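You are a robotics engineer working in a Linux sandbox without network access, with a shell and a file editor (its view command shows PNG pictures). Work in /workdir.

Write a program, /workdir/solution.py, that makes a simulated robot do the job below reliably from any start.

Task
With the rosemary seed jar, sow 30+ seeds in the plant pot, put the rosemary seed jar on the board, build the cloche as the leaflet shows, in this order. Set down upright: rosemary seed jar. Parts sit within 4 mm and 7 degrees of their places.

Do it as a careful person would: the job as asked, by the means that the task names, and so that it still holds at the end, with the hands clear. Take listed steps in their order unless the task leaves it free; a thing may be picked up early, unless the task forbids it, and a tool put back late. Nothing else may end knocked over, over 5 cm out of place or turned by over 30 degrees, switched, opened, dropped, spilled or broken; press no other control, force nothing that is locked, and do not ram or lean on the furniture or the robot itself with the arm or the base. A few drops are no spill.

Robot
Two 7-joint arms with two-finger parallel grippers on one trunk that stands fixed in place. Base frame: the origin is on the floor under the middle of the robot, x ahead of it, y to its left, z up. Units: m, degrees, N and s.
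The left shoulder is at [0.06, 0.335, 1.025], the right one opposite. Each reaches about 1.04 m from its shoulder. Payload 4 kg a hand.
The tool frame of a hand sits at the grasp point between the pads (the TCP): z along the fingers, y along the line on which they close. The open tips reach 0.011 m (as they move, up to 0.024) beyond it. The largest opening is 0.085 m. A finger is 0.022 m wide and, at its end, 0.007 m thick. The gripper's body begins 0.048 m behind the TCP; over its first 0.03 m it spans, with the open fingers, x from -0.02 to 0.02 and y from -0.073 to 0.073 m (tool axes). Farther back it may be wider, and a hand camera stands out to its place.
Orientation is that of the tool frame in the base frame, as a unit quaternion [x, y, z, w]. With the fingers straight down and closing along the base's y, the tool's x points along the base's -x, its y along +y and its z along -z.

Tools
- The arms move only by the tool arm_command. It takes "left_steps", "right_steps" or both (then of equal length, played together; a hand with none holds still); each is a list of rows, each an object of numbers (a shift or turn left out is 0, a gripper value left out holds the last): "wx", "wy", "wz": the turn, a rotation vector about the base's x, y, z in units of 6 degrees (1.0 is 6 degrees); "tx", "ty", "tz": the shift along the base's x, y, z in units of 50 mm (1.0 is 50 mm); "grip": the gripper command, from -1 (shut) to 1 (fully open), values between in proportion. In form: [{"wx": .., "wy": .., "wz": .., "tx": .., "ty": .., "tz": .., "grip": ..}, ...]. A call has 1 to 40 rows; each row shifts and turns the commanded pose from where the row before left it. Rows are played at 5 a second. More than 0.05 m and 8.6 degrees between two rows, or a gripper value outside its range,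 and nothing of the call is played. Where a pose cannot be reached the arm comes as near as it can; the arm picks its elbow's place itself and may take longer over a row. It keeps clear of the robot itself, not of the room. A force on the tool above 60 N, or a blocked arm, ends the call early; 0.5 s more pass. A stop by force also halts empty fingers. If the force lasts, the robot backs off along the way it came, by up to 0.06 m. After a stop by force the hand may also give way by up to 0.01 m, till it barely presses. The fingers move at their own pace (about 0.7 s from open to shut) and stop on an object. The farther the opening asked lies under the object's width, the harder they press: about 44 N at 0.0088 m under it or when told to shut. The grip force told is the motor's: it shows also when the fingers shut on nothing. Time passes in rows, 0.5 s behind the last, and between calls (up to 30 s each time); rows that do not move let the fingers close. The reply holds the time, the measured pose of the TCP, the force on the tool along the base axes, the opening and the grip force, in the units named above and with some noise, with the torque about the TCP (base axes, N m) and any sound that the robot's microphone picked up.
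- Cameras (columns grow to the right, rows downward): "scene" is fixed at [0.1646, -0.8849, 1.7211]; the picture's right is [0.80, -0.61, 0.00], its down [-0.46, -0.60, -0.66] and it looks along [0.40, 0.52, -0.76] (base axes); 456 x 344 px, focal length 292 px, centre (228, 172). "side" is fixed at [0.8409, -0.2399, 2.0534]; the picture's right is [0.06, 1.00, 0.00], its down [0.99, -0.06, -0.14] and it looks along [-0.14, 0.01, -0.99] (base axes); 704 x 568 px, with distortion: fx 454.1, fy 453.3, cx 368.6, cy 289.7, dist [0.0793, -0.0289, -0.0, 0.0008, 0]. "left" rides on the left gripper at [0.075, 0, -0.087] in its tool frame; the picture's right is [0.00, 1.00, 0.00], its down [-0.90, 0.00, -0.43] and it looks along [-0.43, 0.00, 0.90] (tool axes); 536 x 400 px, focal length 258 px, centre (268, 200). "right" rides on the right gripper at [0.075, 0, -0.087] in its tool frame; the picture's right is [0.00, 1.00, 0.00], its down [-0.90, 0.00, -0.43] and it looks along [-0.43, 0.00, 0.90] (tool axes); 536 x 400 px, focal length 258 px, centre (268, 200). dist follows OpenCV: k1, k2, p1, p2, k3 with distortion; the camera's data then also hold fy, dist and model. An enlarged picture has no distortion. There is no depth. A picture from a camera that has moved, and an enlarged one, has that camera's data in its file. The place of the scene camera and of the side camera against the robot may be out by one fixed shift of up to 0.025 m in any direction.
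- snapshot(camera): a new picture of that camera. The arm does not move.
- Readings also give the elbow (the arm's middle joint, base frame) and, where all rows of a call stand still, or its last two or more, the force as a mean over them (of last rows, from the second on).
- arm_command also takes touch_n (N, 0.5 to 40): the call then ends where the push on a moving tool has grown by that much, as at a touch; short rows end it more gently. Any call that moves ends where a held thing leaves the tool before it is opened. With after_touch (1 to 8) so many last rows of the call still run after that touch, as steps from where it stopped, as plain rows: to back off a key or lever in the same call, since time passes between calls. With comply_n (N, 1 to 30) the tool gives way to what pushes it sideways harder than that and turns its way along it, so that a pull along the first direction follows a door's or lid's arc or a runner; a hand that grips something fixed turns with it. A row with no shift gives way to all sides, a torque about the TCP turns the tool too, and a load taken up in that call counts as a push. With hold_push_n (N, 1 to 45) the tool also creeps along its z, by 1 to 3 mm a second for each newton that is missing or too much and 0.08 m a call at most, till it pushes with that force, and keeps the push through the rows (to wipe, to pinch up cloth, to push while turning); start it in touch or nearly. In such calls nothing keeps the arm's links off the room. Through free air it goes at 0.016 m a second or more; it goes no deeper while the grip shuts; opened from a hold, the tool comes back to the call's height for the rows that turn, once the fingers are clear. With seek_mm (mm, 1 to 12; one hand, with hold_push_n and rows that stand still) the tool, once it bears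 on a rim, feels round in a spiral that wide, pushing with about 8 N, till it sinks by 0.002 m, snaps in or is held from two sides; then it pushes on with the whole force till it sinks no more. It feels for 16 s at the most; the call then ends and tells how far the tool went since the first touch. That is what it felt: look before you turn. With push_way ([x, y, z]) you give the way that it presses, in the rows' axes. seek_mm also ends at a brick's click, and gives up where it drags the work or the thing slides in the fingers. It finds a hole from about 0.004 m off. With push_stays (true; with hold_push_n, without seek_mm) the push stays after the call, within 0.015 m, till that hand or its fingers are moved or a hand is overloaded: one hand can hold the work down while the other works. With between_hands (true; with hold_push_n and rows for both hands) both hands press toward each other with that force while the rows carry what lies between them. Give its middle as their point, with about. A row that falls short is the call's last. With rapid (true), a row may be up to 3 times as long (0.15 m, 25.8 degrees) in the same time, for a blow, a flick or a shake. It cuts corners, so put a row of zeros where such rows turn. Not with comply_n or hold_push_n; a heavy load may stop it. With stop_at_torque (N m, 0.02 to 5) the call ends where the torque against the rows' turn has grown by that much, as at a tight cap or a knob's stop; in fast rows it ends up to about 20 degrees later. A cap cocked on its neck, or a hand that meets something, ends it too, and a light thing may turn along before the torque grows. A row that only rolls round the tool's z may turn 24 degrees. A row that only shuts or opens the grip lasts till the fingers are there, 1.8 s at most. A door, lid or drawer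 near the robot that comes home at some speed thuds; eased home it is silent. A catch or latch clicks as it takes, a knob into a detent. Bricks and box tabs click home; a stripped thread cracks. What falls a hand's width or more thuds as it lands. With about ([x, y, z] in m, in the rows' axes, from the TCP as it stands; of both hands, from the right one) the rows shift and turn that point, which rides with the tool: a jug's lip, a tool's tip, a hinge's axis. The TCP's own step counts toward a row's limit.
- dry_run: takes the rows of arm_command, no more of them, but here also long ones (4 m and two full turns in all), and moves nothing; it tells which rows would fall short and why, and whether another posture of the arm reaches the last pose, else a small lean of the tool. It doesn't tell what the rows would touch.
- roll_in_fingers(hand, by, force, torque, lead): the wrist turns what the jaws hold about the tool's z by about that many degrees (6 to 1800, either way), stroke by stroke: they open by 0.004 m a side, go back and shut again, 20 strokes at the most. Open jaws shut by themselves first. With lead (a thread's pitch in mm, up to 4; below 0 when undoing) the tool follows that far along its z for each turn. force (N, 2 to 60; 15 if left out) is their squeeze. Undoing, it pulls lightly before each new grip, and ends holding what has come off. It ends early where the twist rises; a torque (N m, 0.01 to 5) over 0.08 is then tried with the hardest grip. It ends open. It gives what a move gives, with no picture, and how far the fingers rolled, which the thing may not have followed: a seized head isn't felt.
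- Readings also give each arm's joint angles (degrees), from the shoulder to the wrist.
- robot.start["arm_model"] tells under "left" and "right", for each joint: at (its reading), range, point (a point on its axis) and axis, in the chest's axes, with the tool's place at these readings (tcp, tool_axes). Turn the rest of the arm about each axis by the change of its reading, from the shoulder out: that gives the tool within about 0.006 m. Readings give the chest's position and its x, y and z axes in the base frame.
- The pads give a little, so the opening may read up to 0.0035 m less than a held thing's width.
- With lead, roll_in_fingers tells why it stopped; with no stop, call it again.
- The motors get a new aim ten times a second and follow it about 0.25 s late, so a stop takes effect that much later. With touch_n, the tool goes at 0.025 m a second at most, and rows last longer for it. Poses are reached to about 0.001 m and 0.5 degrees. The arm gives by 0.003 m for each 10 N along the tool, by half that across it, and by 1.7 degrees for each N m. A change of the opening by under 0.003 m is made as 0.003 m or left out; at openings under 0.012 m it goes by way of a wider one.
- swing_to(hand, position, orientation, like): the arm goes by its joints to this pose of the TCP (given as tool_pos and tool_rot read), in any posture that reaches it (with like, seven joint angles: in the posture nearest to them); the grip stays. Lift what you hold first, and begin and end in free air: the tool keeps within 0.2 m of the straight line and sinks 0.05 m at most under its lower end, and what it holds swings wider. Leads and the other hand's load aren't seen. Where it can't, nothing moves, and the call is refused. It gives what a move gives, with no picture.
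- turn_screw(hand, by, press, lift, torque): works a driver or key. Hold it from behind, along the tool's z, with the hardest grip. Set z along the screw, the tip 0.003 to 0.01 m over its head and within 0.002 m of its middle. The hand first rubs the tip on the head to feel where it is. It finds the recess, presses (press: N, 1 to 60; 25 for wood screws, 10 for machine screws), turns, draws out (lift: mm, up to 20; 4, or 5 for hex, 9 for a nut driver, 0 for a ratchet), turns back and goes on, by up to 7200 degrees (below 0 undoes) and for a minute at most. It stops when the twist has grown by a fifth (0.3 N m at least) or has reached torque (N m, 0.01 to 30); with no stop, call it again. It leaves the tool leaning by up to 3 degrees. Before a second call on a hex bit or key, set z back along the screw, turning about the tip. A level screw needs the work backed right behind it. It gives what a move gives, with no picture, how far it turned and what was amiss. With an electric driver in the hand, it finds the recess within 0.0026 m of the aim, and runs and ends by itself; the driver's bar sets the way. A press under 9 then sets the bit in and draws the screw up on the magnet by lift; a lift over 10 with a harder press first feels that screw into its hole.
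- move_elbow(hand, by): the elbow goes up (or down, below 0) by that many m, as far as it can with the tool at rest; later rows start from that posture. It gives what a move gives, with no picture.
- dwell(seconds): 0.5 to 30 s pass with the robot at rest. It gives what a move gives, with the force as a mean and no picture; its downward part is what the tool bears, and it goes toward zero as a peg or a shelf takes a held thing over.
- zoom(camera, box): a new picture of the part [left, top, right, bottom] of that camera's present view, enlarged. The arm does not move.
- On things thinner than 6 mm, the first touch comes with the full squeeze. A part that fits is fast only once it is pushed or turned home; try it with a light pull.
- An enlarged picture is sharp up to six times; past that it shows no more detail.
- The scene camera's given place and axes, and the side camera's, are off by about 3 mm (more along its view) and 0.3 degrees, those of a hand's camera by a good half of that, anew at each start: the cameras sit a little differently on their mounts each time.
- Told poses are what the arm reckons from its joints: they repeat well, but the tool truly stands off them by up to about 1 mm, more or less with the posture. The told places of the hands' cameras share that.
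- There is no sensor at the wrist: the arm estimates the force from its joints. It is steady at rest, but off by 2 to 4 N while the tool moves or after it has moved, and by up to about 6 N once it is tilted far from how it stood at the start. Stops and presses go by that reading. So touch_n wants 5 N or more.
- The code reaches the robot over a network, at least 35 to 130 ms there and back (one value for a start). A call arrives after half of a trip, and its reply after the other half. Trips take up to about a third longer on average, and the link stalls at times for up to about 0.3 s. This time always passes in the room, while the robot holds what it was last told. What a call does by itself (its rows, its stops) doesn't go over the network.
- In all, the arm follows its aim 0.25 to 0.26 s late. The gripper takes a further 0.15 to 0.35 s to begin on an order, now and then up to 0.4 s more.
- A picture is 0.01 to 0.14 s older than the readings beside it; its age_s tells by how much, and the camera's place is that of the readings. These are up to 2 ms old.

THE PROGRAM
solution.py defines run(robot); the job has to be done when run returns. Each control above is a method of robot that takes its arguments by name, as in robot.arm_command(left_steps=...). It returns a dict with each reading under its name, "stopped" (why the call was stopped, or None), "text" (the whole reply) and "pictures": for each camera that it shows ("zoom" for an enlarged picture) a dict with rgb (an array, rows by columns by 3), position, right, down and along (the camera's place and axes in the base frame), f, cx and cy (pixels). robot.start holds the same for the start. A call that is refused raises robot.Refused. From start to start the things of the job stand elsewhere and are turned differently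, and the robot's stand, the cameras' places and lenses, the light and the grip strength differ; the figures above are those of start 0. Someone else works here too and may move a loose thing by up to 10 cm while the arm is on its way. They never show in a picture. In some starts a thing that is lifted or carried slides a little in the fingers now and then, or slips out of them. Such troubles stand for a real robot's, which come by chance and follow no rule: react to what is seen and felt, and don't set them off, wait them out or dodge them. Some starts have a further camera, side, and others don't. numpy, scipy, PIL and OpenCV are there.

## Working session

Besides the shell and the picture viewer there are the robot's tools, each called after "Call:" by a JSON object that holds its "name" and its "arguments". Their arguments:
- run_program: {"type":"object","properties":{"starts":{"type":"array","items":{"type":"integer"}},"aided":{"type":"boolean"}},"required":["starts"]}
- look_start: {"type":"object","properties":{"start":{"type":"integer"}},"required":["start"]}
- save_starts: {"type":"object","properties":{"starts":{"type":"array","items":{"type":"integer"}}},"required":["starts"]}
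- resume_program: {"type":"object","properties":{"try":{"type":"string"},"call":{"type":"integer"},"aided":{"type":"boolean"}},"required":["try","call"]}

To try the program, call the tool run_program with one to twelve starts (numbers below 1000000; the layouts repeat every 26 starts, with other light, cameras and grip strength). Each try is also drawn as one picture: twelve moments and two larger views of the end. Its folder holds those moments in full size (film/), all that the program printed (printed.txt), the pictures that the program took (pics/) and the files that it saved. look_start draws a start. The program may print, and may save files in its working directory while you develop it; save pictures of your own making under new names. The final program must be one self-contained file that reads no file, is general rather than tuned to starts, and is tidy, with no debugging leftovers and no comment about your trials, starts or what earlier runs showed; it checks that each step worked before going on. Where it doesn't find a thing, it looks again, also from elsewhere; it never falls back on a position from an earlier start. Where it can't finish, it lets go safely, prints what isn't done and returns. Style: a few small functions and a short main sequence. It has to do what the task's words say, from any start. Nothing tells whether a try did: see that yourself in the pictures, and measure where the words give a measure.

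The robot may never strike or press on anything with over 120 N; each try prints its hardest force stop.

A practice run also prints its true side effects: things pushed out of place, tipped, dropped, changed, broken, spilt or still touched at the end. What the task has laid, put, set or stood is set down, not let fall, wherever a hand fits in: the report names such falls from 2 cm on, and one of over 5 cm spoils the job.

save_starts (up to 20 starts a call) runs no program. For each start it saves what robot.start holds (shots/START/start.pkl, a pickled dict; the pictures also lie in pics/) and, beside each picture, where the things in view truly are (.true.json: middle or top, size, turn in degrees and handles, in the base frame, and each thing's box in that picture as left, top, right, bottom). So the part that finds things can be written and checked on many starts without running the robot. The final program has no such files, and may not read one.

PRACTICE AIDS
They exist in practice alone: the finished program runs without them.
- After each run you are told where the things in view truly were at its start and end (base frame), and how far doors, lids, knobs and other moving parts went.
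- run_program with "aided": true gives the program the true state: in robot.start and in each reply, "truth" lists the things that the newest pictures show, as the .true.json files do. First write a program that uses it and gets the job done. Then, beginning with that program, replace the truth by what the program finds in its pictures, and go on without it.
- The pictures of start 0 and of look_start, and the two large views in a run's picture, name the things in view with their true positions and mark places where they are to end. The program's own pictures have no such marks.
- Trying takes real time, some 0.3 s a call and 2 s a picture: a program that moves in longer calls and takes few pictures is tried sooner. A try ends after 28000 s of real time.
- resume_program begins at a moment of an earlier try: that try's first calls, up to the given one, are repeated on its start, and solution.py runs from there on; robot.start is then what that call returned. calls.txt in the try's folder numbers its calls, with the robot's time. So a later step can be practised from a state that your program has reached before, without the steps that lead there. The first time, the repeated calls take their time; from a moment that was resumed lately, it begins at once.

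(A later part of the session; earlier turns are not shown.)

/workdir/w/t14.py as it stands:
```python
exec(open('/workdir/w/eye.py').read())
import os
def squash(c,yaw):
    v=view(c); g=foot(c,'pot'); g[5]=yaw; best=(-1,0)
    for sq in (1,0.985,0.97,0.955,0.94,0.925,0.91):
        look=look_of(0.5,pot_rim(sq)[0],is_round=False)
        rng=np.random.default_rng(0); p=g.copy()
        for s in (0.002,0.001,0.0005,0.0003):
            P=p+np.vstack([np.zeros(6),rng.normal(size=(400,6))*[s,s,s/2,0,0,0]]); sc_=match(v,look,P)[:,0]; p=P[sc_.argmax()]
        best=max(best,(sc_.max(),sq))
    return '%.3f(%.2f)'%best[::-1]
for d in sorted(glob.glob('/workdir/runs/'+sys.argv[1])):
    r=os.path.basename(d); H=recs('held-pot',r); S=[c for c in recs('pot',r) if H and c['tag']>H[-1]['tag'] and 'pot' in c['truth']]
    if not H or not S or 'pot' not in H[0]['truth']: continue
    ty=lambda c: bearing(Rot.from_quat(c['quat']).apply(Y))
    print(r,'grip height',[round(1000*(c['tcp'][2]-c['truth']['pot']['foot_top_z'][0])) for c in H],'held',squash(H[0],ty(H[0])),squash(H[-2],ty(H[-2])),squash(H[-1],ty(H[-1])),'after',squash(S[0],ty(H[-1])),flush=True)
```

```bash
cd /workdir; for s in 0 1 3 24 12 23; do grep -A100 SQUEEZE runs/023_start$s/log.txt | grep -v "see.*held\|NOT.*held\|_pot\|begin" | sed 's/^ *[0-9]* c[0-9]* //' | awk '/grip height/{print p, $0; next} /SQUEEZE|stop/{print substr($0,1,70); next} {p=$0}' | cut -c1-130; done; python w/t14.py '023*'
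```

```text
SQUEEZE 0.0
stop: None F [-2.7, 2.0, 1.6] w 0.0492 ['heard: crack']
closed w 0.0416 ff 36.6 F [-3.2  1.5  4.3]     grip height 43 foot 0.803 tilt 0 xy [11.2 -3.7]
lift0 w 0.036 ff 38.5 F [-1.5  1.8 -2.8]     grip height 44 foot 0.81 tilt 1 xy [10.9 -3.9]
lift1 w 0.0363 ff 38.6 F [-1.2  0.6 -3.5]     grip height 44 foot 0.822 tilt 1 xy [11.4 -4.2]
lift2 w 0.036 ff 38.9 F [-2.1  0.9 -2.6]     grip height 44 foot 0.834 tilt 1 xy [11.5 -4.1]
lift3 w 0.036 ff 38.4 F [-2.6 -0.8 -3.4]     grip height 44 foot 0.845 tilt 1 xy [11.4 -3.6]
side w 0.036 ff 38.5 F [-1.2  1.  -2.4]     grip height 44 foot 0.847 tilt 1 xy [11.7 -4.2]
back w 0.036 ff 38.2 F [-1.4  0.6 -2.2]     grip height 45 foot 0.846 tilt 1 xy [11.1 -4.0]
down0 w 0.036 ff 37.9 F [-0.9 -0.2 -3.7]     grip height 45 foot 0.834 tilt 1 xy [10.9 -4.8]
down1 w 0.036 ff 38.3 F [-0.6 -0.2 -2.6]     grip height 44 foot 0.822 tilt 1 xy [11.5 -4.0]
down2 w 0.036 ff 38.1 F [-1.4 -0.4 -2.5]     grip height 45 foot 0.809 tilt 1 xy [11.3 -4.2]
down3 w 0.0363 ff 39.3 F [-0.4 -0.3  2.9]     grip height 44 foot 0.803 tilt 0 xy [10.8 -4.3]
SQUEEZE 0.072
closed w 0.0745 ff 10.1 F [2.2 0.5 3. ]     grip height 40 foot 0.803 tilt 0 xy [5.1 -1.5]
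lift0 w 0.0739 ff 9.0 F [ 3.   0.7 -2.7]     grip height 40 foot 0.813 tilt 0 xy [5.9 -1.2]
lift1 w 0.0739 ff 9.2 F [ 3.  -0.3 -3. ]     grip height 40 foot 0.825 tilt 0 xy [5.5 -0.7]
lift2 w 0.0739 ff 9.2 F [ 2.7 -0.5 -3.2]     grip height 40 foot 0.837 tilt 0 xy [4.9 -1.0]
lift3 w 0.0739 ff 9.0 F [ 3.   0.8 -2.8]     grip height 40 foot 0.85 tilt 0 xy [5.0 -1.7]
side w 0.0739 ff 9.4 F [ 3.1  0.  -2.9]     grip height 40 foot 0.849 tilt 0 xy [5.9 -1.6]
back w 0.0739 ff 9.1 F [ 3.7  1.2 -1.2]     grip height 39 foot 0.85 tilt 0 xy [5.6 -1.2]
down0 w 0.0739 ff 9.0 F [ 4.2 -0.3 -1. ]     grip height 40 foot 0.838 tilt 0 xy [5.6 -1.2]
down1 w 0.0739 ff 9.3 F [ 3.   0.6 -1.1]     grip height 40 foot 0.825 tilt 0 xy [5.7 -0.7]
down2 w 0.0739 ff 8.7 F [ 2.6  1.7 -0.1]     grip height 40 foot 0.814 tilt 0 xy [5.5 -0.8]
down3 w 0.0739 ff 9.4 F [ 4.5 -0.7  1.4]     grip height 40 foot 0.803 tilt 0 xy [5.8 -0.8]
SQUEEZE 0.068
closed w 0.0725 ff 12.3 F [ 2.  -1.8  4.4]     grip height 41 foot 0.803 tilt 0 xy [4.8 -3.6]
lift0 w 0.0719 ff 12.1 F [0.3 0.  0.5]     grip height 41 foot 0.813 tilt 0 xy [4.2 -3.7]
lift1 w 0.0719 ff 11.4 F [-1.1  0.2 -0.4]     grip height 41 foot 0.825 tilt 0 xy [4.6 -3.4]
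lift2 w 0.0719 ff 11.3 F [ 0.6  0.6 -0.3]     grip height 41 foot 0.837 tilt 0 xy [4.3 -4.2]
lift3 w 0.0719 ff 11.7 F [ 0.  -0.1 -0.7]     grip height 40 foot 0.85 tilt 0 xy [4.4 -3.7]
side w 0.0719 ff 11.5 F [0.  1.5 0. ]     grip height 41 foot 0.849 tilt 0 xy [4.4 -3.5]
back w 0.0719 ff 11.2 F [-0.1 -0.6 -0.3]     grip height 40 foot 0.85 tilt 0 xy [4.7 -3.8]
down0 w 0.0719 ff 11.6 F [-0.6 -0.8 -1.2]     grip height 40 foot 0.838 tilt 0 xy [4.2 -3.6]
down1 w 0.0719 ff 11.4 F [ 1.1  0.7 -0.6]     grip height 40 foot 0.826 tilt 0 xy [3.8 -3.4]
down2 w 0.0719 ff 11.3 F [ 1.5 -1.1  0.1]     grip height 41 foot 0.814 tilt 0 xy [4.7 -3.7]
down3 w 0.0719 ff 11.3 F [-0.1 -3.1  4.1]     grip height 41 foot 0.803 tilt 0 xy [4.2 -3.9]
SQUEEZE 0.082
closed w 0.0823 ff 0.0 F [ 1.5 -1.4  0.2]     grip height 39 foot 0.803 tilt 0 xy [3.0 -1.9]
lift0 w 0.0823 ff 0.1 F [ 2.8 -0.9 -1.6]     grip height 52 foot 0.802 tilt 1 xy [1.4 -0.9]
lift1 w 0.0827 ff 1.5 F [ 1.9 -0.5 -2.1]     grip height 62 foot 0.803 tilt 5 xy [1.2 0.1]
lift2 w 0.0823 ff 0.8 F [ 0.5 -1.6 -2.8]     grip height 64 foot 0.813 tilt 6 xy [0.4 0.0]
lift3 w 0.0823 ff 0.6 F [ 1.3 -1.9 -2.1]     grip height 66 foot 0.823 tilt 7 xy [0.2 0.8]
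side w 0.0823 ff 1.1 F [ 0.8 -1.6 -1.9]     grip height 67 foot 0.822 tilt 7 xy [0.3 0.9]
back w 0.0827 ff 1.6 F [-0.4 -0.9 -3.1]     grip height 68 foot 0.821 tilt 8 xy [0.2 0.6]
down0 w 0.0823 ff 1.2 F [ 0.7 -1.5 -2.3]     grip height 67 foot 0.81 tilt 8 xy [0.0 0.7]
down1 w 0.0827 ff 1.6 F [ 1.4 -2.6 -0.8]     grip height 68 foot 0.798 tilt 7 xy [0.2 0.6]
down2 w 0.0823 ff 0.8 F [ 0.5 -1.9 -0.5]     grip height 51 foot 0.803 tilt 0 xy [3.7 -1.7]
down3 w 0.0823 ff 0.0 F [ 0.6 -2.2  0. ]     grip height 39 foot 0.803 tilt 0 xy [3.7 -1.4]
SQUEEZE 0.08
closed w 0.0807 ff 1.0 F [ 2.  -0.3 -2.4]     grip height 39 foot 0.803 tilt 0 xy [3.1 -0.5]
lift0 w 0.0807 ff 0.8 F [ 1.9 -1.1 -7.6]     grip height 46 foot 0.807 tilt 1 xy [3.0 -0.4]
lift1 w 0.0807 ff 0.6 F [ 0.7  0.8 -6.2]     grip height 48 foot 0.817 tilt 2 xy [2.8 0.1]
lift2 w 0.0807 ff 1.0 F [ 2.6  0.4 -6.8]     grip height 48 foot 0.829 tilt 2 xy [2.4 0.1]
lift3 w 0.0807 ff 0.8 F [ 3.1  0.2 -6.9]     grip height 49 foot 0.84 tilt 2 xy [2.1 -0.3]
side w 0.0807 ff 1.0 F [ 2.3 -1.1 -4.2]     grip height 50 foot 0.84 tilt 2 xy [2.0 0.0]
back w 0.0807 ff 1.0 F [ 2.3  0.7 -4.6]     grip height 50 foot 0.839 tilt 3 xy [2.4 -0.1]
down0 w 0.0807 ff 0.9 F [ 3.  -0.1 -4. ]     grip height 50 foot 0.828 tilt 3 xy [2.3 0.2]
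down1 w 0.0807 ff 0.8 F [ 3.4 -0.9 -5. ]     grip height 51 foot 0.815 tilt 3 xy [2.8 0.3]
down2 w 0.0807 ff 1.2 F [ 3.1  0.2 -4.1]     grip height 50 foot 0.803 tilt 3 xy [2.0 0.0]
down3 w 0.0805 ff 0.6 F [ 3.4  0.9 -1.6]     grip height 39 foot 0.803 tilt 0 xy [2.3 -0.2]
SQUEEZE 0.079
closed w 0.0789 ff 1.2 F [-2.2 -0.1  0.5]     grip height 39 foot 0.803 tilt 0 xy [4.8 0.9]
lift0 w 0.0789 ff 1.7 F [-0.4 -0.2 -3.5]     grip height 56 foot 0.797 tilt 12 xy [2.3 0.7]
lift1 w 0.0789 ff 1.4 F [ 0.6 -1.  -3.3]     grip height 57 foot 0.808 tilt 12 xy [2.1 0.6]
lift2 w 0.0789 ff 1.6 F [ 0.1 -0.8 -3.2]     grip height 57 foot 0.82 tilt 12 xy [2.0 1.0]
lift3 w 0.0789 ff 1.7 F [-0.1 -0.9 -3.4]     grip height 58 foot 0.832 tilt 12 xy [2.5 0.3]
side w 0.0789 ff 1.9 F [ 1.2 -1.4 -2.6]     grip height 57 foot 0.832 tilt 12 xy [2.1 0.4]
back w 0.0789 ff 1.4 F [ 0.5 -0.1 -1. ]     grip height 58 foot 0.832 tilt 12 xy [1.9 0.5]
down0 w 0.0789 ff 1.4 F [-0.1  1.1  0.1]     grip height 57 foot 0.82 tilt 12 xy [2.0 0.9]
down1 w 0.0789 ff 1.6 F [ 0.1 -0.6 -0.5]     grip height 58 foot 0.808 tilt 12 xy [2.1 0.6]
down2 w 0.0789 ff 1.6 F [-0.9 -1.3 -0.3]     grip height 56 foot 0.797 tilt 12 xy [2.1 1.0]
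stop: stopped in row 4 (left hand): the held thing left the tool;  F [
down3 w 0.0783 ff 1.4 F [ 0.4 -0.1  1.9]     grip height 39 foot 0.803 tilt 0 xy [4.1 0.9]
023_start0 grip height [43, 44, 44, 44, 44, 44, 45, 45, 44, 45, 44] held 0.910(0.17) 0.970(0.22) 1.000(0.21) after 0.940(0.19)
023_start1 grip height [40, 40, 40, 40, 40, 40, 39, 40, 40, 40, 40] held 0.910(0.78) 0.910(0.74) 0.910(0.76) after 1.000(0.83)
023_start12 grip height [39, 46, 48, 48, 49, 50, 50, 50, 51, 50, 39] held 1.000(0.78) 1.000(0.72) 1.000(0.79) after 1.000(0.86)
023_start23 grip height [39, 56, 57, 57, 58, 57, 58, 57, 58, 56, 39] held 0.970(0.78) 0.985(0.29) 0.970(0.76) after 1.000(0.84)
023_start24 grip height [39, 52, 62, 64, 66, 67, 68, 67, 68, 51, 39] held 1.000(0.77) 1.000(0.73) 1.000(0.78) after 1.000(0.87)
023_start3 grip height [41, 41, 41, 41, 40, 41, 40, 40, 40, 41, 41] held 0.925(0.66) 0.925(0.65) 0.925(0.64) after 0.985(0.78)
```

```bash
cd /workdir && cat build.sh && wc -l src/*.py && cat src/a_base.py src/b_arm.py
```

```text
cd /workdir; cat src/a_base.py src/b_arm.py src/c_eyes.py src/d_paths.py src/e_steps.py > w/clean.py
if [ "$1" = clean ]; then cp w/clean.py solution.py; else cat w/clean.py src/y_dev.py > solution.py; fi
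python -c "import ast;ast.parse(open('solution.py').read())"; wc -l w/clean.py
   72 src/a_base.py
  198 src/b_arm.py
  280 src/c_eyes.py
  151 src/d_paths.py
  408 src/e_steps.py
  188 src/x_aided.py
   98 src/y_dev.py
 1395 total
"""Sow rosemary from its jar, put the jar on the board and build the cloche."""
import itertools
from collections import namedtuple

import cv2
import numpy as np
from scipy.ndimage import gaussian_filter, map_coordinates
from scipy.spatial.transform import Rotation as Rot

X, Y, Z = np.eye(3)
MAT, BOARD, JAR_ALOFT, HIGH = 0.803, 0.808, 1.012, 1.16
SOCKET_RADIUS, SOCKET_TOP, DISH_FLOOR, POT_SEAT, PLUG_SEAT = 0.0585, 0.031, 0.007, 0.027, 0.174
RODS, ROD_OFFSET, HOLDER_FLOOR = ('stake', 'thermometer'), 0.0452, 0.004
SEEDS_WANTED, SEED_AREA = 30, 0.8e-6

# Each thing as a stack of upright cylinders: radius and top above its foot.
SHAPES = {
    'dish': [(0.084, 0.022), (0.044, 0.037)],
    'pot': [(0.051, 0.085)],
    'jar': [(0.020, 0.086)],
    'dome': [(0.076, 0.125), (0.062, 0.148), (0.042, 0.160), (0.020, 0.186)],
    'plug': [(0.019, 0.025)],
    'stake': [(0.012, 0.115)],
    'thermometer': [(0.010, 0.115)],
    'holder': [(0.026, 0.030)],
}

# How each thing is held: the point of its axis `height` above its foot lies on the pads, `reach` beyond the TCP.
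# The fingers come at `opening`, are told to go to `squeeze` and have lost the thing under `empty`.
Grip = namedtuple('Grip', 'height reach leans roll opening squeeze empty standoff')
GRIPS = {
    'jar': Grip(0.048, 0.0, (70,), 180, 0.085, 0.034, 0.036, 0.09),
    'pot': Grip(0.0366, 0.004, (70,), 180, 0.085, 0.0765, 0.07, 0.11),
    'stake': Grip(0.114, 0.0115, (20, 35), 0, 0.035, 0.0, 0.0015, 0.07),
    'thermometer': Grip(0.114, 0.0115, (20, 35, 50), 0, 0.035, 0.0, 0.008, 0.07),
    'dome': Grip(0.176, 0.011, (20, 32, 45), 0, 0.070, 0.028, 0.033, 0.07),
    'plug': Grip(0.023, 0.015, (15, 28, 40), 0, 0.055, 0.028, 0.033, 0.08),
}
FINGERTIP = (0.007, 0, 0.023)

# What each thing goes into or onto, and how high above that one's foot its own foot ends.
SEATS = {'jar': ('board', 0.0), 'pot': ('dish', POT_SEAT), 'stake': ('dish', DISH_FLOOR),
         'thermometer': ('dish', DISH_FLOOR), 'dome': ('dish', DISH_FLOOR), 'plug': ('dome', PLUG_SEAT)}


class Setback(Exception):
    """Something slipped, was shifted or was in the way; the step may be tried again."""


class Trouble(Exception):
    """A step cannot be done."""


def heading(yaw):
    return np.array([np.cos(np.radians(yaw)), np.sin(np.radians(yaw)), 0.0])


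def bearing(way):
    return np.degrees(np.arctan2(way[..., 1], way[..., 0]))


def at_height(p, z):
    return np.array([p[0], p[1], z])


def apart(a, b):
    return float(np.hypot(a[0] - b[0], a[1] - b[1]))


def attitude(yaw, lean, roll=0.0):
    """Fingers `lean` degrees ahead of straight down; roll 0 has the camera below, 180 on top."""
    return Rot.from_euler('ZYZ', [yaw, 180 - lean, roll], degrees=True)


# ---------------------------------------------------------------- the arms

# A held thing, with its foot and its axis in the tool frame.
Load = namedtuple('Load', 'name foot axis')


def hand_balls(opening):
    """The hand as balls in its tool frame: x, y, z and radius."""
    knuckle = 0.047 + 0.13 * opening
    finger = [(0, opening / 2 + 0.001, 0.006, 0.012), (0, opening / 2 + 0.005, -0.025, 0.016),
              (0, 0.030 + 0.33 * opening, -0.050, 0.020), (0, knuckle, -0.080, 0.020), (0.060, 0.022, -0.156, 0.028)]
    body = [(0.082, 0, -0.100, 0.024), (-0.038, 0, -0.104, 0.025), (0, 0, -0.072, 0.025), (0, 0, -0.115, 0.040)]
    wrist = [(0, 0, z, 0.046) for z in np.arange(-0.15, -0.32, -0.04)]
    return np.vstack([finger, np.array(finger) * [1, -1, 1, 1], body, wrist])


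class Arm:
    """One arm: its readings, its moves, what it holds and a model of its joints."""

    def __init__(self, robot, hand):
        self.robot, self.hand, self.reply = robot, hand, robot.start
        self.side = 1 if hand == 'left' else -1
        model = robot.start['arm_model'][hand]
        axes, chest = np.array(robot.start['chest axes']), np.array(robot.start['chest position'])
        self.zero, self.limits = np.radians(model['at']), np.radians(model['range'])
        self.points = np.vstack([model['point'], model['tcp']]) @ axes + chest
        self.axes = np.array(model['axis']) @ axes
        self.axes /= np.linalg.norm(self.axes, axis=1, keepdims=True)
        self.tool = Rot.from_matrix((np.array(model['tool_axes']) @ axes).T).as_matrix()
        self.aim = self.pos, self.rot
        self.camera, self.load, self.taken_as = Camera(self), None, None

    def read(self, name):
        return np.array(self.reply[f'{self.hand}_{name}'])

    @property
    def pos(self):
        return self.read('tool_pos')

    @property
    def rot(self):
        return Rot.from_quat(self.read('tool_rot'))

    @property
    def joints(self):
        return np.radians(self.read('joint angles'))

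    @property
    def foot(self):
        """Where the foot of the held thing is."""
        return self.pos + self.rot.apply(self.load.foot)

    def hold(self, name, foot, axis):
        self.load = Load(name, *self.rot.inv().apply([foot - self.pos, axis]))

    def chain(self, q):
        """Joint points with the TCP, joint axes and tool rotation, for many postures at once."""
        turn, shift = np.tile(np.eye(3), (len(q), 1, 1)), np.zeros((len(q), 3))
        points, axes = [], []
        for i in range(7):
            points.append(turn @ self.points[i] + shift)
            axes.append(turn @ self.axes[i])
            turn = turn @ Rot.from_rotvec(np.outer(q[:, i] - self.zero[i], self.axes[i])).as_matrix()
            shift = points[-1] - turn @ self.points[i]
        points.append(turn @ self.points[7] + shift)
        return np.stack(points, 1), np.stack(axes, 1), turn @ self.tool

    def solve(self, q, pos, rot, rounds):
        """Least joint motion from q toward the poses; gives the postures and how far they miss."""
        for _ in range(rounds):
            points, axes, tool = self.chain(q)
            twist = Rot.from_matrix(rot.as_matrix() @ tool.transpose(0, 2, 1)).as_rotvec()
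            miss = np.hstack([pos - points[:, 7], twist])
            jac = np.concatenate([np.cross(axes, points[:, 7:] - points[:, :7]), axes], 2)
            step = (jac @ np.linalg.solve(jac.transpose(0, 2, 1) @ jac + 2e-4 * np.eye(6), miss[..., None]))[..., 0]
            step /= np.maximum(1, np.abs(step).max(1, keepdims=True) / 0.4)
            q = np.clip(q + step, *self.limits.T)
        return q, np.linalg.norm(miss * [1, 1, 1, 0.2, 0.2, 0.2], axis=1)

    def balls(self, q, hand):
        """Centres and radii of balls that cover the hand and the arm."""
        points, _, tool = self.chain(q)
        forearm = points[:, 3:4] + np.linspace(0, 1, 7)[:, None] * (points[:, 5:6] - points[:, 3:4])
        centres = np.hstack([points[:, 7:] + hand[:, :3] @ tool.transpose(0, 2, 1), forearm])
        return centres, np.r_[hand[:, 3], [0.06] * 7]

    def send(self, rows, **options):
        """Plays rows; after a stop the robot aims at where the tool is, and so does this arm."""
        for first in range(0, len(rows), 40):
            self.reply = self.robot.arm_command(**{self.hand + '_steps': rows[first:first + 40]}, **options)
            if self.reply['stopped']:
                self.aim = self.pos, self.rot
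                break
        return self.reply['stopped']

    def follow(self, poses, step=0.03, turn=6.0, **options):
        """Straight lines through the poses; gives the reason if the call was stopped."""
        rows = []
        for pos, rot in poses:
            shift, twist = pos - self.aim[0], (rot * self.aim[1].inv()).as_rotvec(degrees=True)
            count = int(max(1, np.ceil(np.linalg.norm(shift) / step), np.ceil(np.linalg.norm(twist) / turn)))
            values = np.r_[shift / 0.05, twist / 6] / count
            rows += [dict(zip(('tx', 'ty', 'tz', 'wx', 'wy', 'wz'), values.tolist()))] * count
            self.aim = pos, rot
        return self.send(rows, **options)

    def move(self, pos, rot=None, **options):
        return self.follow([(pos, self.aim[1] if rot is None else rot)], **options)

    def shift(self, by, **options):
        return self.move(self.aim[0] + by, **options)

    def grip(self, opening):
        self.send([{'grip': float(np.clip(opening / 0.0425 - 1, -1, 1))}])

    def wait(self, seconds):
        self.reply = self.robot.dwell(seconds=seconds)

    def swing(self, pos, rot, posture):
        self.reply = self.robot.swing_to(hand=self.hand, position=pos.tolist(), orientation=rot.as_quat().tolist(),
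                                         like=np.degrees(posture).tolist())
        self.aim = self.pos, self.rot


# ---------------------------------------------------------------- choosing a way

Leg = namedtuple('Leg', 'paths cylinders opening')


def clearance(centres, radii, cylinders):
    """Each ball's gap to the nearest of the cylinders (x, y, radius, top) or to the table."""
    sideways = np.linalg.norm(centres[..., None, :2] - cylinders[:, :2], axis=-1) - cylinders[:, 2]
    above = centres[..., None, 2] - cylinders[:, 3]
    gaps = np.hypot(np.maximum(sideways, 0), np.maximum(above, 0)).min(-1)
    return np.minimum(gaps, centres[..., 2] - BOARD + 0.02) - radii


def posture_costs(arm, q, miss, leg):
    """Costs for lack of room, of joint travel, of bend in elbow and wrist, and of reach; 10 is too much."""
    def lack(value, wanted):
        return 10 * np.maximum(0, 1 - value / wanted) ** 3
    spare = np.degrees(np.minimum(q - arm.limits[:, 0], arm.limits[:, 1] - q)).min(1)
    gaps = clearance(*arm.balls(q, hand_balls(leg.opening)), leg.cylinders)
    return np.array([lack(gaps, 0.03).sum(1), lack(spare, 30), 2 * lack(np.degrees(q[:, 3]), 55),
                     0.6 * lack(np.degrees(np.abs(q[:, 5])), 40), (miss / 0.003) ** 2])


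def path_cost(arm, q, paths, leg):
    """Plays equally long paths from the postures q; gives the cost of each and the last postures."""
    points, _, tool = arm.chain(q)
    pos, rot, costs = points[:, 7], Rot.from_matrix(tool), []
    for poses in zip(*paths):
        shift = np.array([p for p, _ in poses]) - pos
        twist = (Rot.concatenate([r for _, r in poses]) * rot.inv()).as_rotvec()
        count = int(1 + max(np.abs(shift).max() / 0.04, np.abs(twist).max() / 0.2))
        for _ in range(count):
            pos, rot = pos + shift / count, Rot.from_rotvec(twist / count) * rot
            q, miss = arm.solve(q, pos, rot, 3)
            costs.append(posture_costs(arm, q, miss, leg))
    return (np.max(costs, 0) + np.mean(costs, 0)).sum(0), q


def first_postures(arm, pos, rot):
    """Distinct elbow-up postures that reach a pose."""
    toward = bearing(pos - 0.31 * rot.apply(Z) - arm.points[1])
    seeds = np.radians([(swivel - toward, 25, swivel, 90, a, b, c) for swivel in (-35, 0, 35)
                        for a in (-110, 0, 110) for b in (-60, 60) for c in (-140, -30, 60, 150)])
    q, miss = arm.solve(seeds, pos, rot, 30)
    kept = []
    for posture in q[(miss < 0.001) & (arm.chain(q)[0][:, 3, 2] > 1.2)]:
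        if all(np.abs(posture - other).max() > 0.5 for other in kept):
            kept.append(posture)
    return kept


def best_way(arm, legs, swing):
    """Cheapest path of the first leg that also leaves a way through the later legs.

    A leg has alternative paths, the cylinders to keep clear of and the fingers' opening.
    Gives the cost, the posture to begin in and the path.
    """
    starts = [(q, path) for path in legs[0].paths for q in (first_postures(arm, *path[0]) if swing else [arm.joints])]
    if not starts:
        return np.inf, None, None
    q, origin = np.array([posture for posture, _ in starts]), np.arange(len(starts))
    on_the_way = [posture_costs(arm, q + share * (arm.joints - q), 0 * origin, legs[0])[0] for share in np.arange(0, 1, 0.1)]
    effort = 0.05 * np.abs(q - arm.joints).max(1) + swing * np.max(on_the_way, 0)
    cost, q = path_cost(arm, q, [path for _, path in starts], legs[0])
    cost += effort
    for leg in legs[1:]:
        kept = np.argsort(cost)[:20]
        repeated = np.repeat(kept, len(leg.paths))
        more, q = path_cost(arm, q[repeated], leg.paths * len(kept), leg)
        cost, origin = cost[repeated] + more, origin[repeated]
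    best = np.argmin(cost)
    return (cost[best], *starts[origin[best]])
```

```bash
cd /workdir && cat src/c_eyes.py src/d_paths.py
```

```text
# ---------------------------------------------------------------- what things look like

def ring(radius, height, count=32, arc=180, thick=0.0, squash=1.0):
    """Outline points of a level circle as rows of place, tangent and the radius of the wire."""
    a = np.radians(arc) * ((np.arange(count) + 0.5) / count * 2 - 1)
    cos, sin, one = np.cos(a), np.sin(a), np.ones(count)
    return np.c_[squash * radius * cos, radius * sin, height * one, -squash * sin, cos, 0 * one, thick * one]


def line(start, end, count=8, thick=0.0):
    way, share = np.subtract(end, start), (np.arange(count) + 0.5) / count
    return np.c_[start + np.outer(share, way), np.tile(way / np.linalg.norm(way), (count, 1)), thick * np.ones(count)]


def flanks(low, high, radii, count=8):
    """The two sides of an upright cylinder or cone."""
    return np.vstack([line(low * Z, high * Z, count, side * np.linspace(*radii, count)) for side in (1, -1)])


def frame(half_x, half_y, height, counts):
    corners = [(x * half_x, y * half_y, height) for x, y in ((1, -1), (1, 1), (-1, 1), (-1, -1), (1, -1))]
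    return np.vstack([line(a, b, count) for a, b, count in zip(corners, corners[1:], 2 * counts)])


def shifted(parts, by):
    return np.vstack(parts) + np.r_[by, 0, 0, 0, 0]


def mirrored(start, end, count, by):
    return np.vstack([line(start, end, count), line(np.multiply(start, by), np.multiply(end, by), count)])


# Outline points, patches (colour and points), the weight of each, and whether the look's x turns to the camera.
# Each row of `least` is enough to accept it: a share of the outline and of the first patch, which glare may wash out.
Look = namedtuple('Look', 'outline patches weights least round')


def look_of(least, outline, patches=(), is_round=True):
    return Look(np.vstack(outline), [(colour, points[:, :3]) for colour, _, points in patches],
                np.array([1] + [weight for _, weight, _ in patches]), np.atleast_2d(least), is_round)


def tinted(colour, weight, inside, outside):
    return [(colour, weight, np.vstack(inside)), (colour, -weight, outside)]


def pot_rim(squash):
    """The outline and the patches of the pot's dark rim."""
    return ([ring(0.0476, 0.0819, 64, thick=0.002, squash=squash)],
            tinted('dark', 0.7, ring(0.0476, 0.082, squash=squash), ring(0.0508, 0.083, squash=squash)))


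PADS = [mirrored(start, end, count, (1, -1, 1)) for start, end, count in (
    ((0.011, 0.0441, 0.0082), (0.011, 0.0494, 0.0082), 6), ((0.011, 0.0441, -0.0255), (0.011, 0.0494, -0.0255), 6),
    ((0.011, 0.0442, -0.024), (0.011, 0.0442, 0.008), 10), ((0.011, 0.0493, -0.024), (0.011, 0.0493, 0.008), 10),
    ((0.006, 0.0429, 0.0118), (-0.007, 0.0429, 0.0118), 10), ((-0.0108, 0.0429, -0.024), (-0.0108, 0.0429, 0.006), 16))]
ROUND_SOCKET = [ring(0.008, 0, 24), ring(0.0044, 0, 16)]
SLOT = [frame(0.0077, 0.012, 0, (8, 6)), frame(0.0022, 0.0068, 0, (8, 4))]
DISH_RIM = np.vstack([ring(0.0837, 0.0219, 48), ring(0.0789, 0.0219, 48)])
LOOKS = {
    'pads': look_of(0.3, PADS, is_round=False),
    'board': look_of(0.3, [frame(0.28, 0.1, 0, (20, 48))], is_round=False),
    'dish': look_of([(0.42, 0.3), (0.54, 0)], [DISH_RIM, ring(0.0837, 0, 12, 70)],
                    tinted('blue', 0.3, ring(0.072, 0.015, 16), ring(0.105, 0.01, 12))),
    'dish under glass': look_of(0.25, [DISH_RIM[np.abs(DISH_RIM[:, 0]) < 0.045]]),
    'sockets': look_of(0.3, [shifted(ROUND_SOCKET, (SOCKET_RADIUS, 0, SOCKET_TOP)),
                             shifted(SLOT, (-SOCKET_RADIUS, 0, SOCKET_TOP))], is_round=False),
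    'stake socket': look_of(0.3, SLOT, is_round=False),
    'thermometer socket': look_of(0.3, ROUND_SOCKET + [flanks(-0.02, 0, (0.008, 0.008), 4)]),
    'pot': look_of((0.45, 0.6), pot_rim(1)[0],
                   [('soil', 0.5, np.vstack([ring(0.012, 0.075, 8), ring(0.025, 0.075, 16)]))] + pot_rim(1)[1]),
    'jar': look_of([(0.4, 0.5), (0.58, 0)],
                   [ring(0.0152, 0.070, 40, thick=0.0017), ring(0.0152, 0.070, 24, thick=-0.0017),
                    flanks(0.004, 0.056, (0.0201, 0.0201))],
                   tinted('green', 0.3, ring(0.0152, 0.071, 16), ring(0.024, 0.071, 8))),
    'dome': look_of([(0.35, 0.3), (0.5, 0)],
                    [ring(0.0189, 0.186), ring(0.0132, 0.186, 24), flanks(0.16, 0.184, (0.0188, 0.0188), 6),
                     ring(0.0733, 0.0027, 24, thick=0.0017), ring(0.0733, 0.0027, 24, thick=-0.0017)],
                    tinted('green', 0.3, [ring(0.016, 0.186, 12), ring(0.018, 0.176, 6, 50)], ring(0.035, 0.18, 12))),
    'plug': look_of([(0.35, 0.3), (0.56, 0)],
                    [ring(0.0177, 0.025), flanks(0.014, 0.024, (0.0188, 0.0188), 4), ring(0.0188, 0.0128, 12, 60)],
                    tinted('yellow', 0.3, [ring(0.015, 0.025, 12), ring(0.018, 0.019, 6, 50)], ring(0.034, 0.02, 12))),
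    'holder': look_of(0.35, [frame(0.0198, 0.07, 0.029, (24, 12)), shifted([ring(0.0034, 0.029, 10)], ROD_OFFSET * Y),
                             shifted([frame(0.0028, 0.0067, 0.029, (4, 2))], -ROD_OFFSET * Y)], is_round=False),
    'stake': look_of(0.38, [frame(0.0015, 0.009, 0.115, (8, 4))] + [
        mirrored((0.0015, y, 0.085), (0.0015, y, 0.113), 4, (-1, 1, 1)) for y in (0.009, -0.009)], is_round=False),
    'thermometer': look_of([(0.3, 0.6), (0.55, 0)],
                           [ring(0.0058, 0.115, 20), flanks(0.105, 0.114, (0.0068, 0.0068), 4)],
                           tinted('red', 0.5, ring(0.004, 0.115, 8), ring(0.011, 0.115, 12))),
    'held pot': look_of(0.5, *pot_rim(0.94), is_round=False),
    'held stake': look_of(0.45, [mirrored((0.0015, 0.006, 0.0005), (0.0015, 0.006, 0.025), 10, (-1, 1, 1)),
                                 line((-0.0012, 0.006, 0), (0.0012, 0.006, 0), 10)],
                          tinted('tan', 0.3, line((0, 0.006, 0.0004), (0, 0.006, 0.004)),
                                 line((0, 0.006, -0.0004), (0, 0.006, -0.004))), is_round=False),
    'held thermometer': look_of(0.3, [mirrored((0, 0.0007, 0.0002), (0, 0.0024, 0.004), 10, (1, -1, 1)),
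                                      flanks(0.005, 0.064, (0.0025, 0.0025), 12), ring(0.0006, 0.0003, 4, 60),
                                      ring(0.0069, 0.0719, 12, 60), flanks(0.074, 0.09, (0.0069, 0.0069), 4)]),
}
LOOKS.update({'held ' + name: LOOKS[name]._replace(least=np.array([[0.28]])) for name in ('jar', 'dome', 'plug')})

# Hue with its tolerance in degrees, and the saturation that counts in full.
COLOURS = {'blue': (200, 35, 0.2), 'green': (150, 55, 0.22), 'yellow': (51, 22, 0.5), 'red': (2, 14, 0.45),
           'tan': (35, 20, 0.5)}


# ---------------------------------------------------------------- pictures

def ramp(value, low, high):
    return np.clip((value - low) / (high - low), 0, 1)


class View:
    """A picture with its camera, and its maps of edges and colours."""

    def __init__(self, picture, eye, turn=Rot.identity()):
        self.rgb, self.eye, self.f = picture['rgb'].astype(np.float32), eye, picture['f']
        self.axes = turn.apply([picture['right'], picture['down'], picture['along']])
        self.centre = np.array([picture['cx'], picture['cy']]) - 0.5
        self.maps = {}

    def local(self, points):
        return (points - self.eye) @ self.axes.T

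    def pixels(self, local):
        return self.centre + self.f * local[..., :2] / np.maximum(local[..., 2:], 0.01)

    def edges(self):
        """Edge direction as a doubled angle; its length is near 1 on the crest of any clear edge."""
        smooth = cv2.GaussianBlur(np.sqrt(self.rgb), (0, 0), 1.0)
        dx, dy = (cv2.Scharr(smooth, -1, *order) / 32 for order in ((1, 0), (0, 1)))
        xx, yy, xy = (dx * dx).sum(2), (dy * dy).sum(2), (dx * dy).sum(2)
        floor = 0.02 + 3 * np.percentile(xx + yy, 30)
        return ((xx - yy + 2j * xy) / (cv2.dilate(xx + yy, np.ones((3, 3))) + floor)).astype(np.complex64)

    def soil(self):
        """Where the picture is dark and crumbly."""
        grey = np.sqrt(self.rgb).mean(2)
        crumbs = np.abs(gaussian_filter(grey, 1.5) - gaussian_filter(grey, 4))
        return ramp(gaussian_filter(crumbs, 4), 0.1, 0.2) * ramp(gaussian_filter(grey, 4), 9, 7.5)

    def redness(self):
        return self.rgb[..., 0] - self.rgb[..., 1]

    def grey(self):
        return self.rgb.mean(2)

    def dark(self):
        """Where the picture is dark but for thin glints."""
        return ramp(cv2.morphologyEx(self.grey(), cv2.MORPH_OPEN, np.ones((11, 11))), 80, 50)

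    def colour(self, name):
        hue, saturation, value = cv2.split(cv2.cvtColor(cv2.blur(self.rgb, (3, 3)) / 255, cv2.COLOR_RGB2HSV))
        wanted, tolerance, full = COLOURS[name]
        return (ramp(np.abs((hue - wanted + 180) % 360 - 180), tolerance, tolerance / 2)
                * ramp(saturation, 0.6 * full, full) * ramp(value, 0.04, 0.1))

    def layer(self, name, blur):
        if (name, blur) not in self.maps:
            if blur:
                made = gaussian_filter(self.layer(name, 0), blur) * (np.sqrt(1 + blur) if name == 'edges' else 1)
            else:
                made = self.colour(name) if name in COLOURS else getattr(self, name)()
            self.maps[name, blur] = made
        return self.maps[name, blur]

    def sample(self, name, local, blur=0):
        at = self.pixels(local)
        return map_coordinates(self.layer(name, blur), [at[..., 1], at[..., 0]], order=int(blur < 2))


def turns(poses):
    """The rotations of poses, each given as foot, tilt as a level rotation vector, and yaw."""
    return (Rot.from_rotvec(poses[..., 3:] * [1, 1, 0], degrees=True)
            * Rot.from_rotvec(poses[..., 3:] * Z, degrees=True))


def placing(view, look, poses):
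    """For each pose, the look's axes and its foot in the camera's frame."""
    if look.round:
        poses = np.c_[poses[:, :5], bearing(view.eye - poses[:, :3])]
    return (view.axes @ turns(poses).as_matrix()).transpose(0, 2, 1), view.local(poses[:, None, :3])


def outline_at(view, look, axes, feet):
    """The outline's points in the camera's frame, and their normals in the picture as complex numbers."""
    points, wire = look.outline[:, :3] @ axes + feet, look.outline[:, 6:]
    normals = np.cross(points, look.outline[:, 3:6] @ axes)
    square = (normals ** 2).sum(-1, keepdims=True)
    return (points + normals * wire / np.sqrt(np.maximum(square - wire ** 2, 1e-5)),
            normals[..., 0] + 1j * normals[..., 1] + 1e-12)


def match(view, look, poses, blur=0):
    """For each pose, the share of the outline that lies on edges and of each patch that has its colour."""
    axes, feet = placing(view, look, poses)
    points, normals = outline_at(view, look, axes, feet)
    shares = [(view.sample('edges', points, blur) * normals.conj() / normals).real]
    shares += [view.sample(colour, spots @ axes + feet, blur) for colour, spots in look.patches]
    return np.column_stack([share.mean(1) for share in shares])


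def fit(view, look, pose, reach, gain=0.0):
    """The best pose near a guess, or None where the look isn't there: a grid search, then differential evolution.

    Each row of reach is the largest change of the pose in one way. The guess stays unless it is beaten by `gain`.
    """
    size = np.radians(np.linalg.norm(look.outline[:, :3], axis=1).max())
    spans, step = np.linalg.norm(reach * [1, 1, 1, size, size, size], axis=1), 0.001
    while np.prod(2 * np.ceil(spans / step) + 1) > 20000:
        step *= 1.2
    counts = np.ceil(spans / step)
    tries = np.array(list(itertools.product(*[np.arange(-n, n + 1) / n for n in counts])))
    blur, random = 0.1 * step * view.f / max(0.1, view.local(pose[:3])[2]), np.random.default_rng(0)
    for shrink in 0.85 ** np.arange(30):
        scores = match(view, look, pose + tries @ reach, min(2, int(blur * shrink))) @ look.weights
        order = np.argsort(0.02 * (tries ** 2).sum(1) - scores)
        elite = tries[order[:80]]
        a, b, c = random.choice(elite, (3, 800))
        tries = np.vstack([elite, a + 0.6 * (b - c) + 0.3 * shrink * random.normal(size=a.shape) / counts]).clip(-1, 1)
    poses = np.array([pose, pose + elite[0] @ reach])
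    shares = match(view, look, poses)
    best = np.argmax(shares @ look.weights + (gain, 0))
    return poses[best] if (shares[best, :look.least.shape[1]] >= look.least).all(1).any() else None


def ways(level=0.0, up=0.0, yaw=0.0, tilt=0.0, pivot=0.0):
    """The reach of a fit along the base's axes; it tilts about a point `pivot` above the foot."""
    sizes = np.array([level, level, up, tilt, tilt, yaw])
    reach = np.diag(sizes)
    reach[3, 1], reach[4, 0] = np.radians(tilt) * pivot, -np.radians(tilt) * pivot
    return reach[sizes > 0]


class Camera:
    """A hand's camera; the pads in its first picture tell where on the hand it really sits."""

    def __init__(self, arm):
        self.arm, self.first, self.to_tool = arm, arm.robot.start['pictures'][arm.hand], arm.rot.inv()
        self.size = np.array(self.first['rgb'].shape[1::-1])
        told = self.to_tool.apply(self.first['position'] - arm.pos)
        pads = fit(View(self.first, told, self.to_tool), LOOKS['pads'], np.zeros(6), ways(0.006, 0.008))
        self.mount = told if pads is None else told - pads[:3]

    @property
    def eye(self):
        return self.arm.pos + self.arm.rot.apply(self.mount)

    def enlarge(self, low, high):
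        reply = self.arm.robot.zoom(camera=self.arm.hand, box=np.r_[low, high].astype(int).tolist())
        return View(reply['pictures']['zoom'], self.eye)

    def whole(self):
        """The whole view, put together from its four quarters enlarged."""
        half = self.size // 2
        rows = [[self.enlarge(half * (x, y), half * (x + 1, y + 1)) for x in (0, 1)] for y in (0, 1)]
        view = rows[0][0]
        view.rgb = np.vstack([np.hstack([tile.rgb for tile in row]) for row in rows])
        return view

    def close_up(self, look, poses):
        """A picture that holds the look at all these poses, and the part of the look that is in view."""
        lens = View(self.first, self.eye, self.arm.rot * self.to_tool)
        points = outline_at(lens, look, *placing(lens, look, poses))[0]
        at = lens.pixels(points)
        inside = ((at[0] > 0) & (at[0] < self.size)).all(1)
        if inside.mean() < 0.3:
            return None, None
        at = at[:, inside].reshape(-1, 2).clip(0, self.size)
        shares = 1 / 6, lens.f * 0.08 / np.median(points[..., 2]) / self.size[1], *(1.15 * np.ptp(at, axis=0) / self.size)
        box = self.size * min(1, max(shares))
        low = ((at.min(0) + at.max(0) - box) / 2).clip(0, self.size - box)
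        return self.enlarge(low, low + box), look._replace(outline=look.outline[inside])

    def measure(self, name, foot, reach, yaw=0.0, axis=Z, gain=0.0):
        """The pose of a look near a guess, or None where it isn't there."""
        guess = np.r_[foot, Rot.align_vectors([axis], [Z])[0].as_rotvec(degrees=True)[:2], yaw]
        view, look = self.close_up(LOOKS[name], guess + np.vstack([0 * guess, reach, -reach]))
        return view and fit(view, look, guess, reach, gain)


# ---------------------------------------------------------------- the bench and the ways over it

YAWS = range(-60, 61, 12)


class Bench:
    """The arms, and where the foot of each thing was last seen and how it was turned."""

    def __init__(self, robot):
        self.arms = [Arm(robot, 'left'), Arm(robot, 'right')]
        self.at, self.yaw = {}, {}

    def other(self, arm):
        return self.arms[arm is self.arms[0]]

    def cylinders(self, *left_out):
        """What the arms keep clear of: the things, the robot's trunk and the leaflet's side of the table."""
        rows = [(*p[:2], radius, p[2] + top) for name, p in self.at.items() if name not in left_out
                for radius, top in SHAPES.get(name, [])]
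        rows += [(0, 0, 0.05, 2.0)] + [(0.06, y, 0.12, 0.89) for y in (-0.35, -0.12, 0.12, 0.35)]
        if 'holder' in self.at:
            ends = [self.at['holder'] + s * 0.048 * heading(self.yaw['holder'] + 90) for s in (1, -1)]
            rows += [(x, y, 0.028, z + 0.03) for x, y, z in ends]
        if 'board' in self.at:
            x, y = self.at['board'][:2]
            rows += [(x + dx, y - dy, 0.05, 1.07) for dx in (-0.06, 0, 0.06) for dy in np.arange(0.356, 0.7, 0.1)]
        return np.array(rows)

    def height_over(self, name, start, end):
        """Lowest height of a thing's foot that clears all that stands between two places."""
        cylinders = self.cylinders(name)
        line = np.linspace(start[:2], end[:2], 40)
        gaps = np.linalg.norm(line[:, None] - cylinders[:, :2], axis=-1).min(0) - cylinders[:, 2]
        height = cylinders[gaps < SHAPES[name][0][0] + 0.02, 3].max(initial=BOARD) + 0.015
        return max(height, JAR_ALOFT) if name == 'jar' else height

    def outward(self, name):
        """From the dish's middle toward a rod's socket."""
        return heading(self.yaw['dish']) * (1 if name == 'thermometer' else -1)

    def hole(self, name):
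        """Where a rod's foot stands in the holder."""
        across = heading(self.yaw['holder'] + 90) * (1 if name == 'thermometer' else -1)
        return self.at['holder'] + ROD_OFFSET * across + HOLDER_FLOOR * Z

    def seat(self, name):
        """Where a part's foot is to end."""
        base, height = SEATS[name]
        return self.at[base] + height * Z + (SOCKET_RADIUS * self.outward(name) if name in RODS else 0)

    def free_spots(self):
        """The places on the board with most room around them."""
        cylinders, yaw = self.cylinders('jar'), self.yaw['board']
        spots = np.array([self.at['board'] + u * heading(yaw) + v * heading(yaw + 90)
                          for u in np.arange(-0.24, 0.245, 0.015) for v in np.arange(-0.06, 0.065, 0.02)])
        room = (np.linalg.norm(spots[:, None, :2] - cylinders[:, :2], axis=-1) - cylinders[:, 2]).min(1)
        return spots[room > 0.75 * room.max()]


def tcp_for(name, foot, rot):
    return foot + GRIPS[name].height * Z - rot.apply(GRIPS[name].reach * Z)


def leaving(pos, rot, back):
    """From a pose back along the fingers, then up."""
    away = pos - back * rot.apply(Z)
    return [(pos, rot), (away, rot), (at_height(away, max(away[2] + 0.01, HIGH)), rot)]


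def yaws_for(name, yaw):
    """The stake is flat, so the fingers have to be in line with its slot."""
    return [yaw % 180 - 90] if name == 'stake' else YAWS


def fetch_leg(bench, name, lean):
    """From high up to a stand-off, on to the grasp, and up with the thing."""
    grip, foot, paths = GRIPS[name], bench.at[name], []
    lifted = at_height(foot, bench.height_over(name, foot, bench.seat(name)))
    for yaw in yaws_for(name, bench.yaw['holder']):
        rot = attitude(yaw, lean, grip.roll)
        paths.append(leaving(tcp_for(name, foot, rot), rot, grip.standoff)[::-1] + [(tcp_for(name, lifted, rot), rot)])
    return Leg(paths, bench.cylinders(name), grip.opening)


def place_leg(bench, name, lean):
    """Across to above the seat, down, and away."""
    grip, paths = GRIPS[name], []
    seats = bench.free_spots() if name == 'jar' else [bench.seat(name)]
    for yaw, seat in itertools.product(yaws_for(name, bench.yaw['dish']), seats):
        rot, above = attitude(yaw, lean, grip.roll), at_height(seat, bench.height_over(name, bench.at[name], seat))
        paths.append([(tcp_for(name, above, rot), rot)] + leaving(tcp_for(name, seat, rot), rot, 0.07))
    return Leg(paths, bench.cylinders(name, *['pot'] * (name in RODS)), grip.opening)


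def pour_leg(bench):
    """The jar's mouth stays over the pot's middle and sinks while the hand rolls, and back."""
    grip, paths = GRIPS['jar'], []
    mouth = attitude(0, grip.leans[0], 180).inv().apply((0.086 - grip.height) * Z)
    for yaw, way in itertools.product(YAWS, (1, -1)):
        path = []
        for roll in np.linspace(0, 160, 11):
            rot = attitude(yaw, np.interp(roll, (0, 90, 160), (grip.leans[0], 76, 93)), 180 + way * roll)
            height = np.interp(roll, (0, 90, 125, 150), (JAR_ALOFT + 0.086 - MAT, 0.175, 0.147, 0.137))
            path.append((bench.at['pot'] + height * Z - rot.apply(mouth), rot))
        paths.append(path + path[-2::-1])
    return Leg(paths, bench.cylinders('jar', 'pot'), 0.04)


def plans_for(bench, name):
    """The legs that take a thing to its seat, for each lean of the hand."""
    for lean in GRIPS[name].leans:
        pouring = [pour_leg(bench)] if name == 'jar' else []
        yield [fetch_leg(bench, name, lean), *pouring, place_leg(bench, name, lean)]


def pose_plan(bench, pos, rot):
    return [Leg([[(np.array(pos), rot)]], bench.cylinders(), 0.085)]


def rise(arm):
    if arm.pos[2] < HIGH - 0.02:
        arm.move(at_height(arm.pos, HIGH))


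def park(bench, arm):
    """Out of the way at its own side, with its camera on the board."""
    spot = (0.32, 0.56 * arm.side, 1.25)
    if np.linalg.norm(arm.pos - spot) > 0.02:
        _, posture, path = best_way(arm, pose_plan(bench, spot, attitude(-50 * arm.side, 58, 180)), swing=True)
        arm.swing(*path[0], posture)


def begin(bench, plans):
    """Swings an arm to the start of the first easy plan, or else of the easiest; the other arm parks."""
    for arm in bench.arms:
        rise(arm)
    options = []
    for rank, legs in enumerate(plans):
        for arm in bench.arms:
            cost, posture, path = best_way(arm, legs, swing=True)
            options.append((cost + 3 * rank, posture, path, arm))
        cost, posture, path, arm = min(options, key=lambda option: option[0])
        if cost < 5:
            break
    if cost > 200:
        raise Trouble('no arm has a clear way')
    park(bench, bench.other(arm))
    arm.swing(*path[0], posture)
    return arm, path
```

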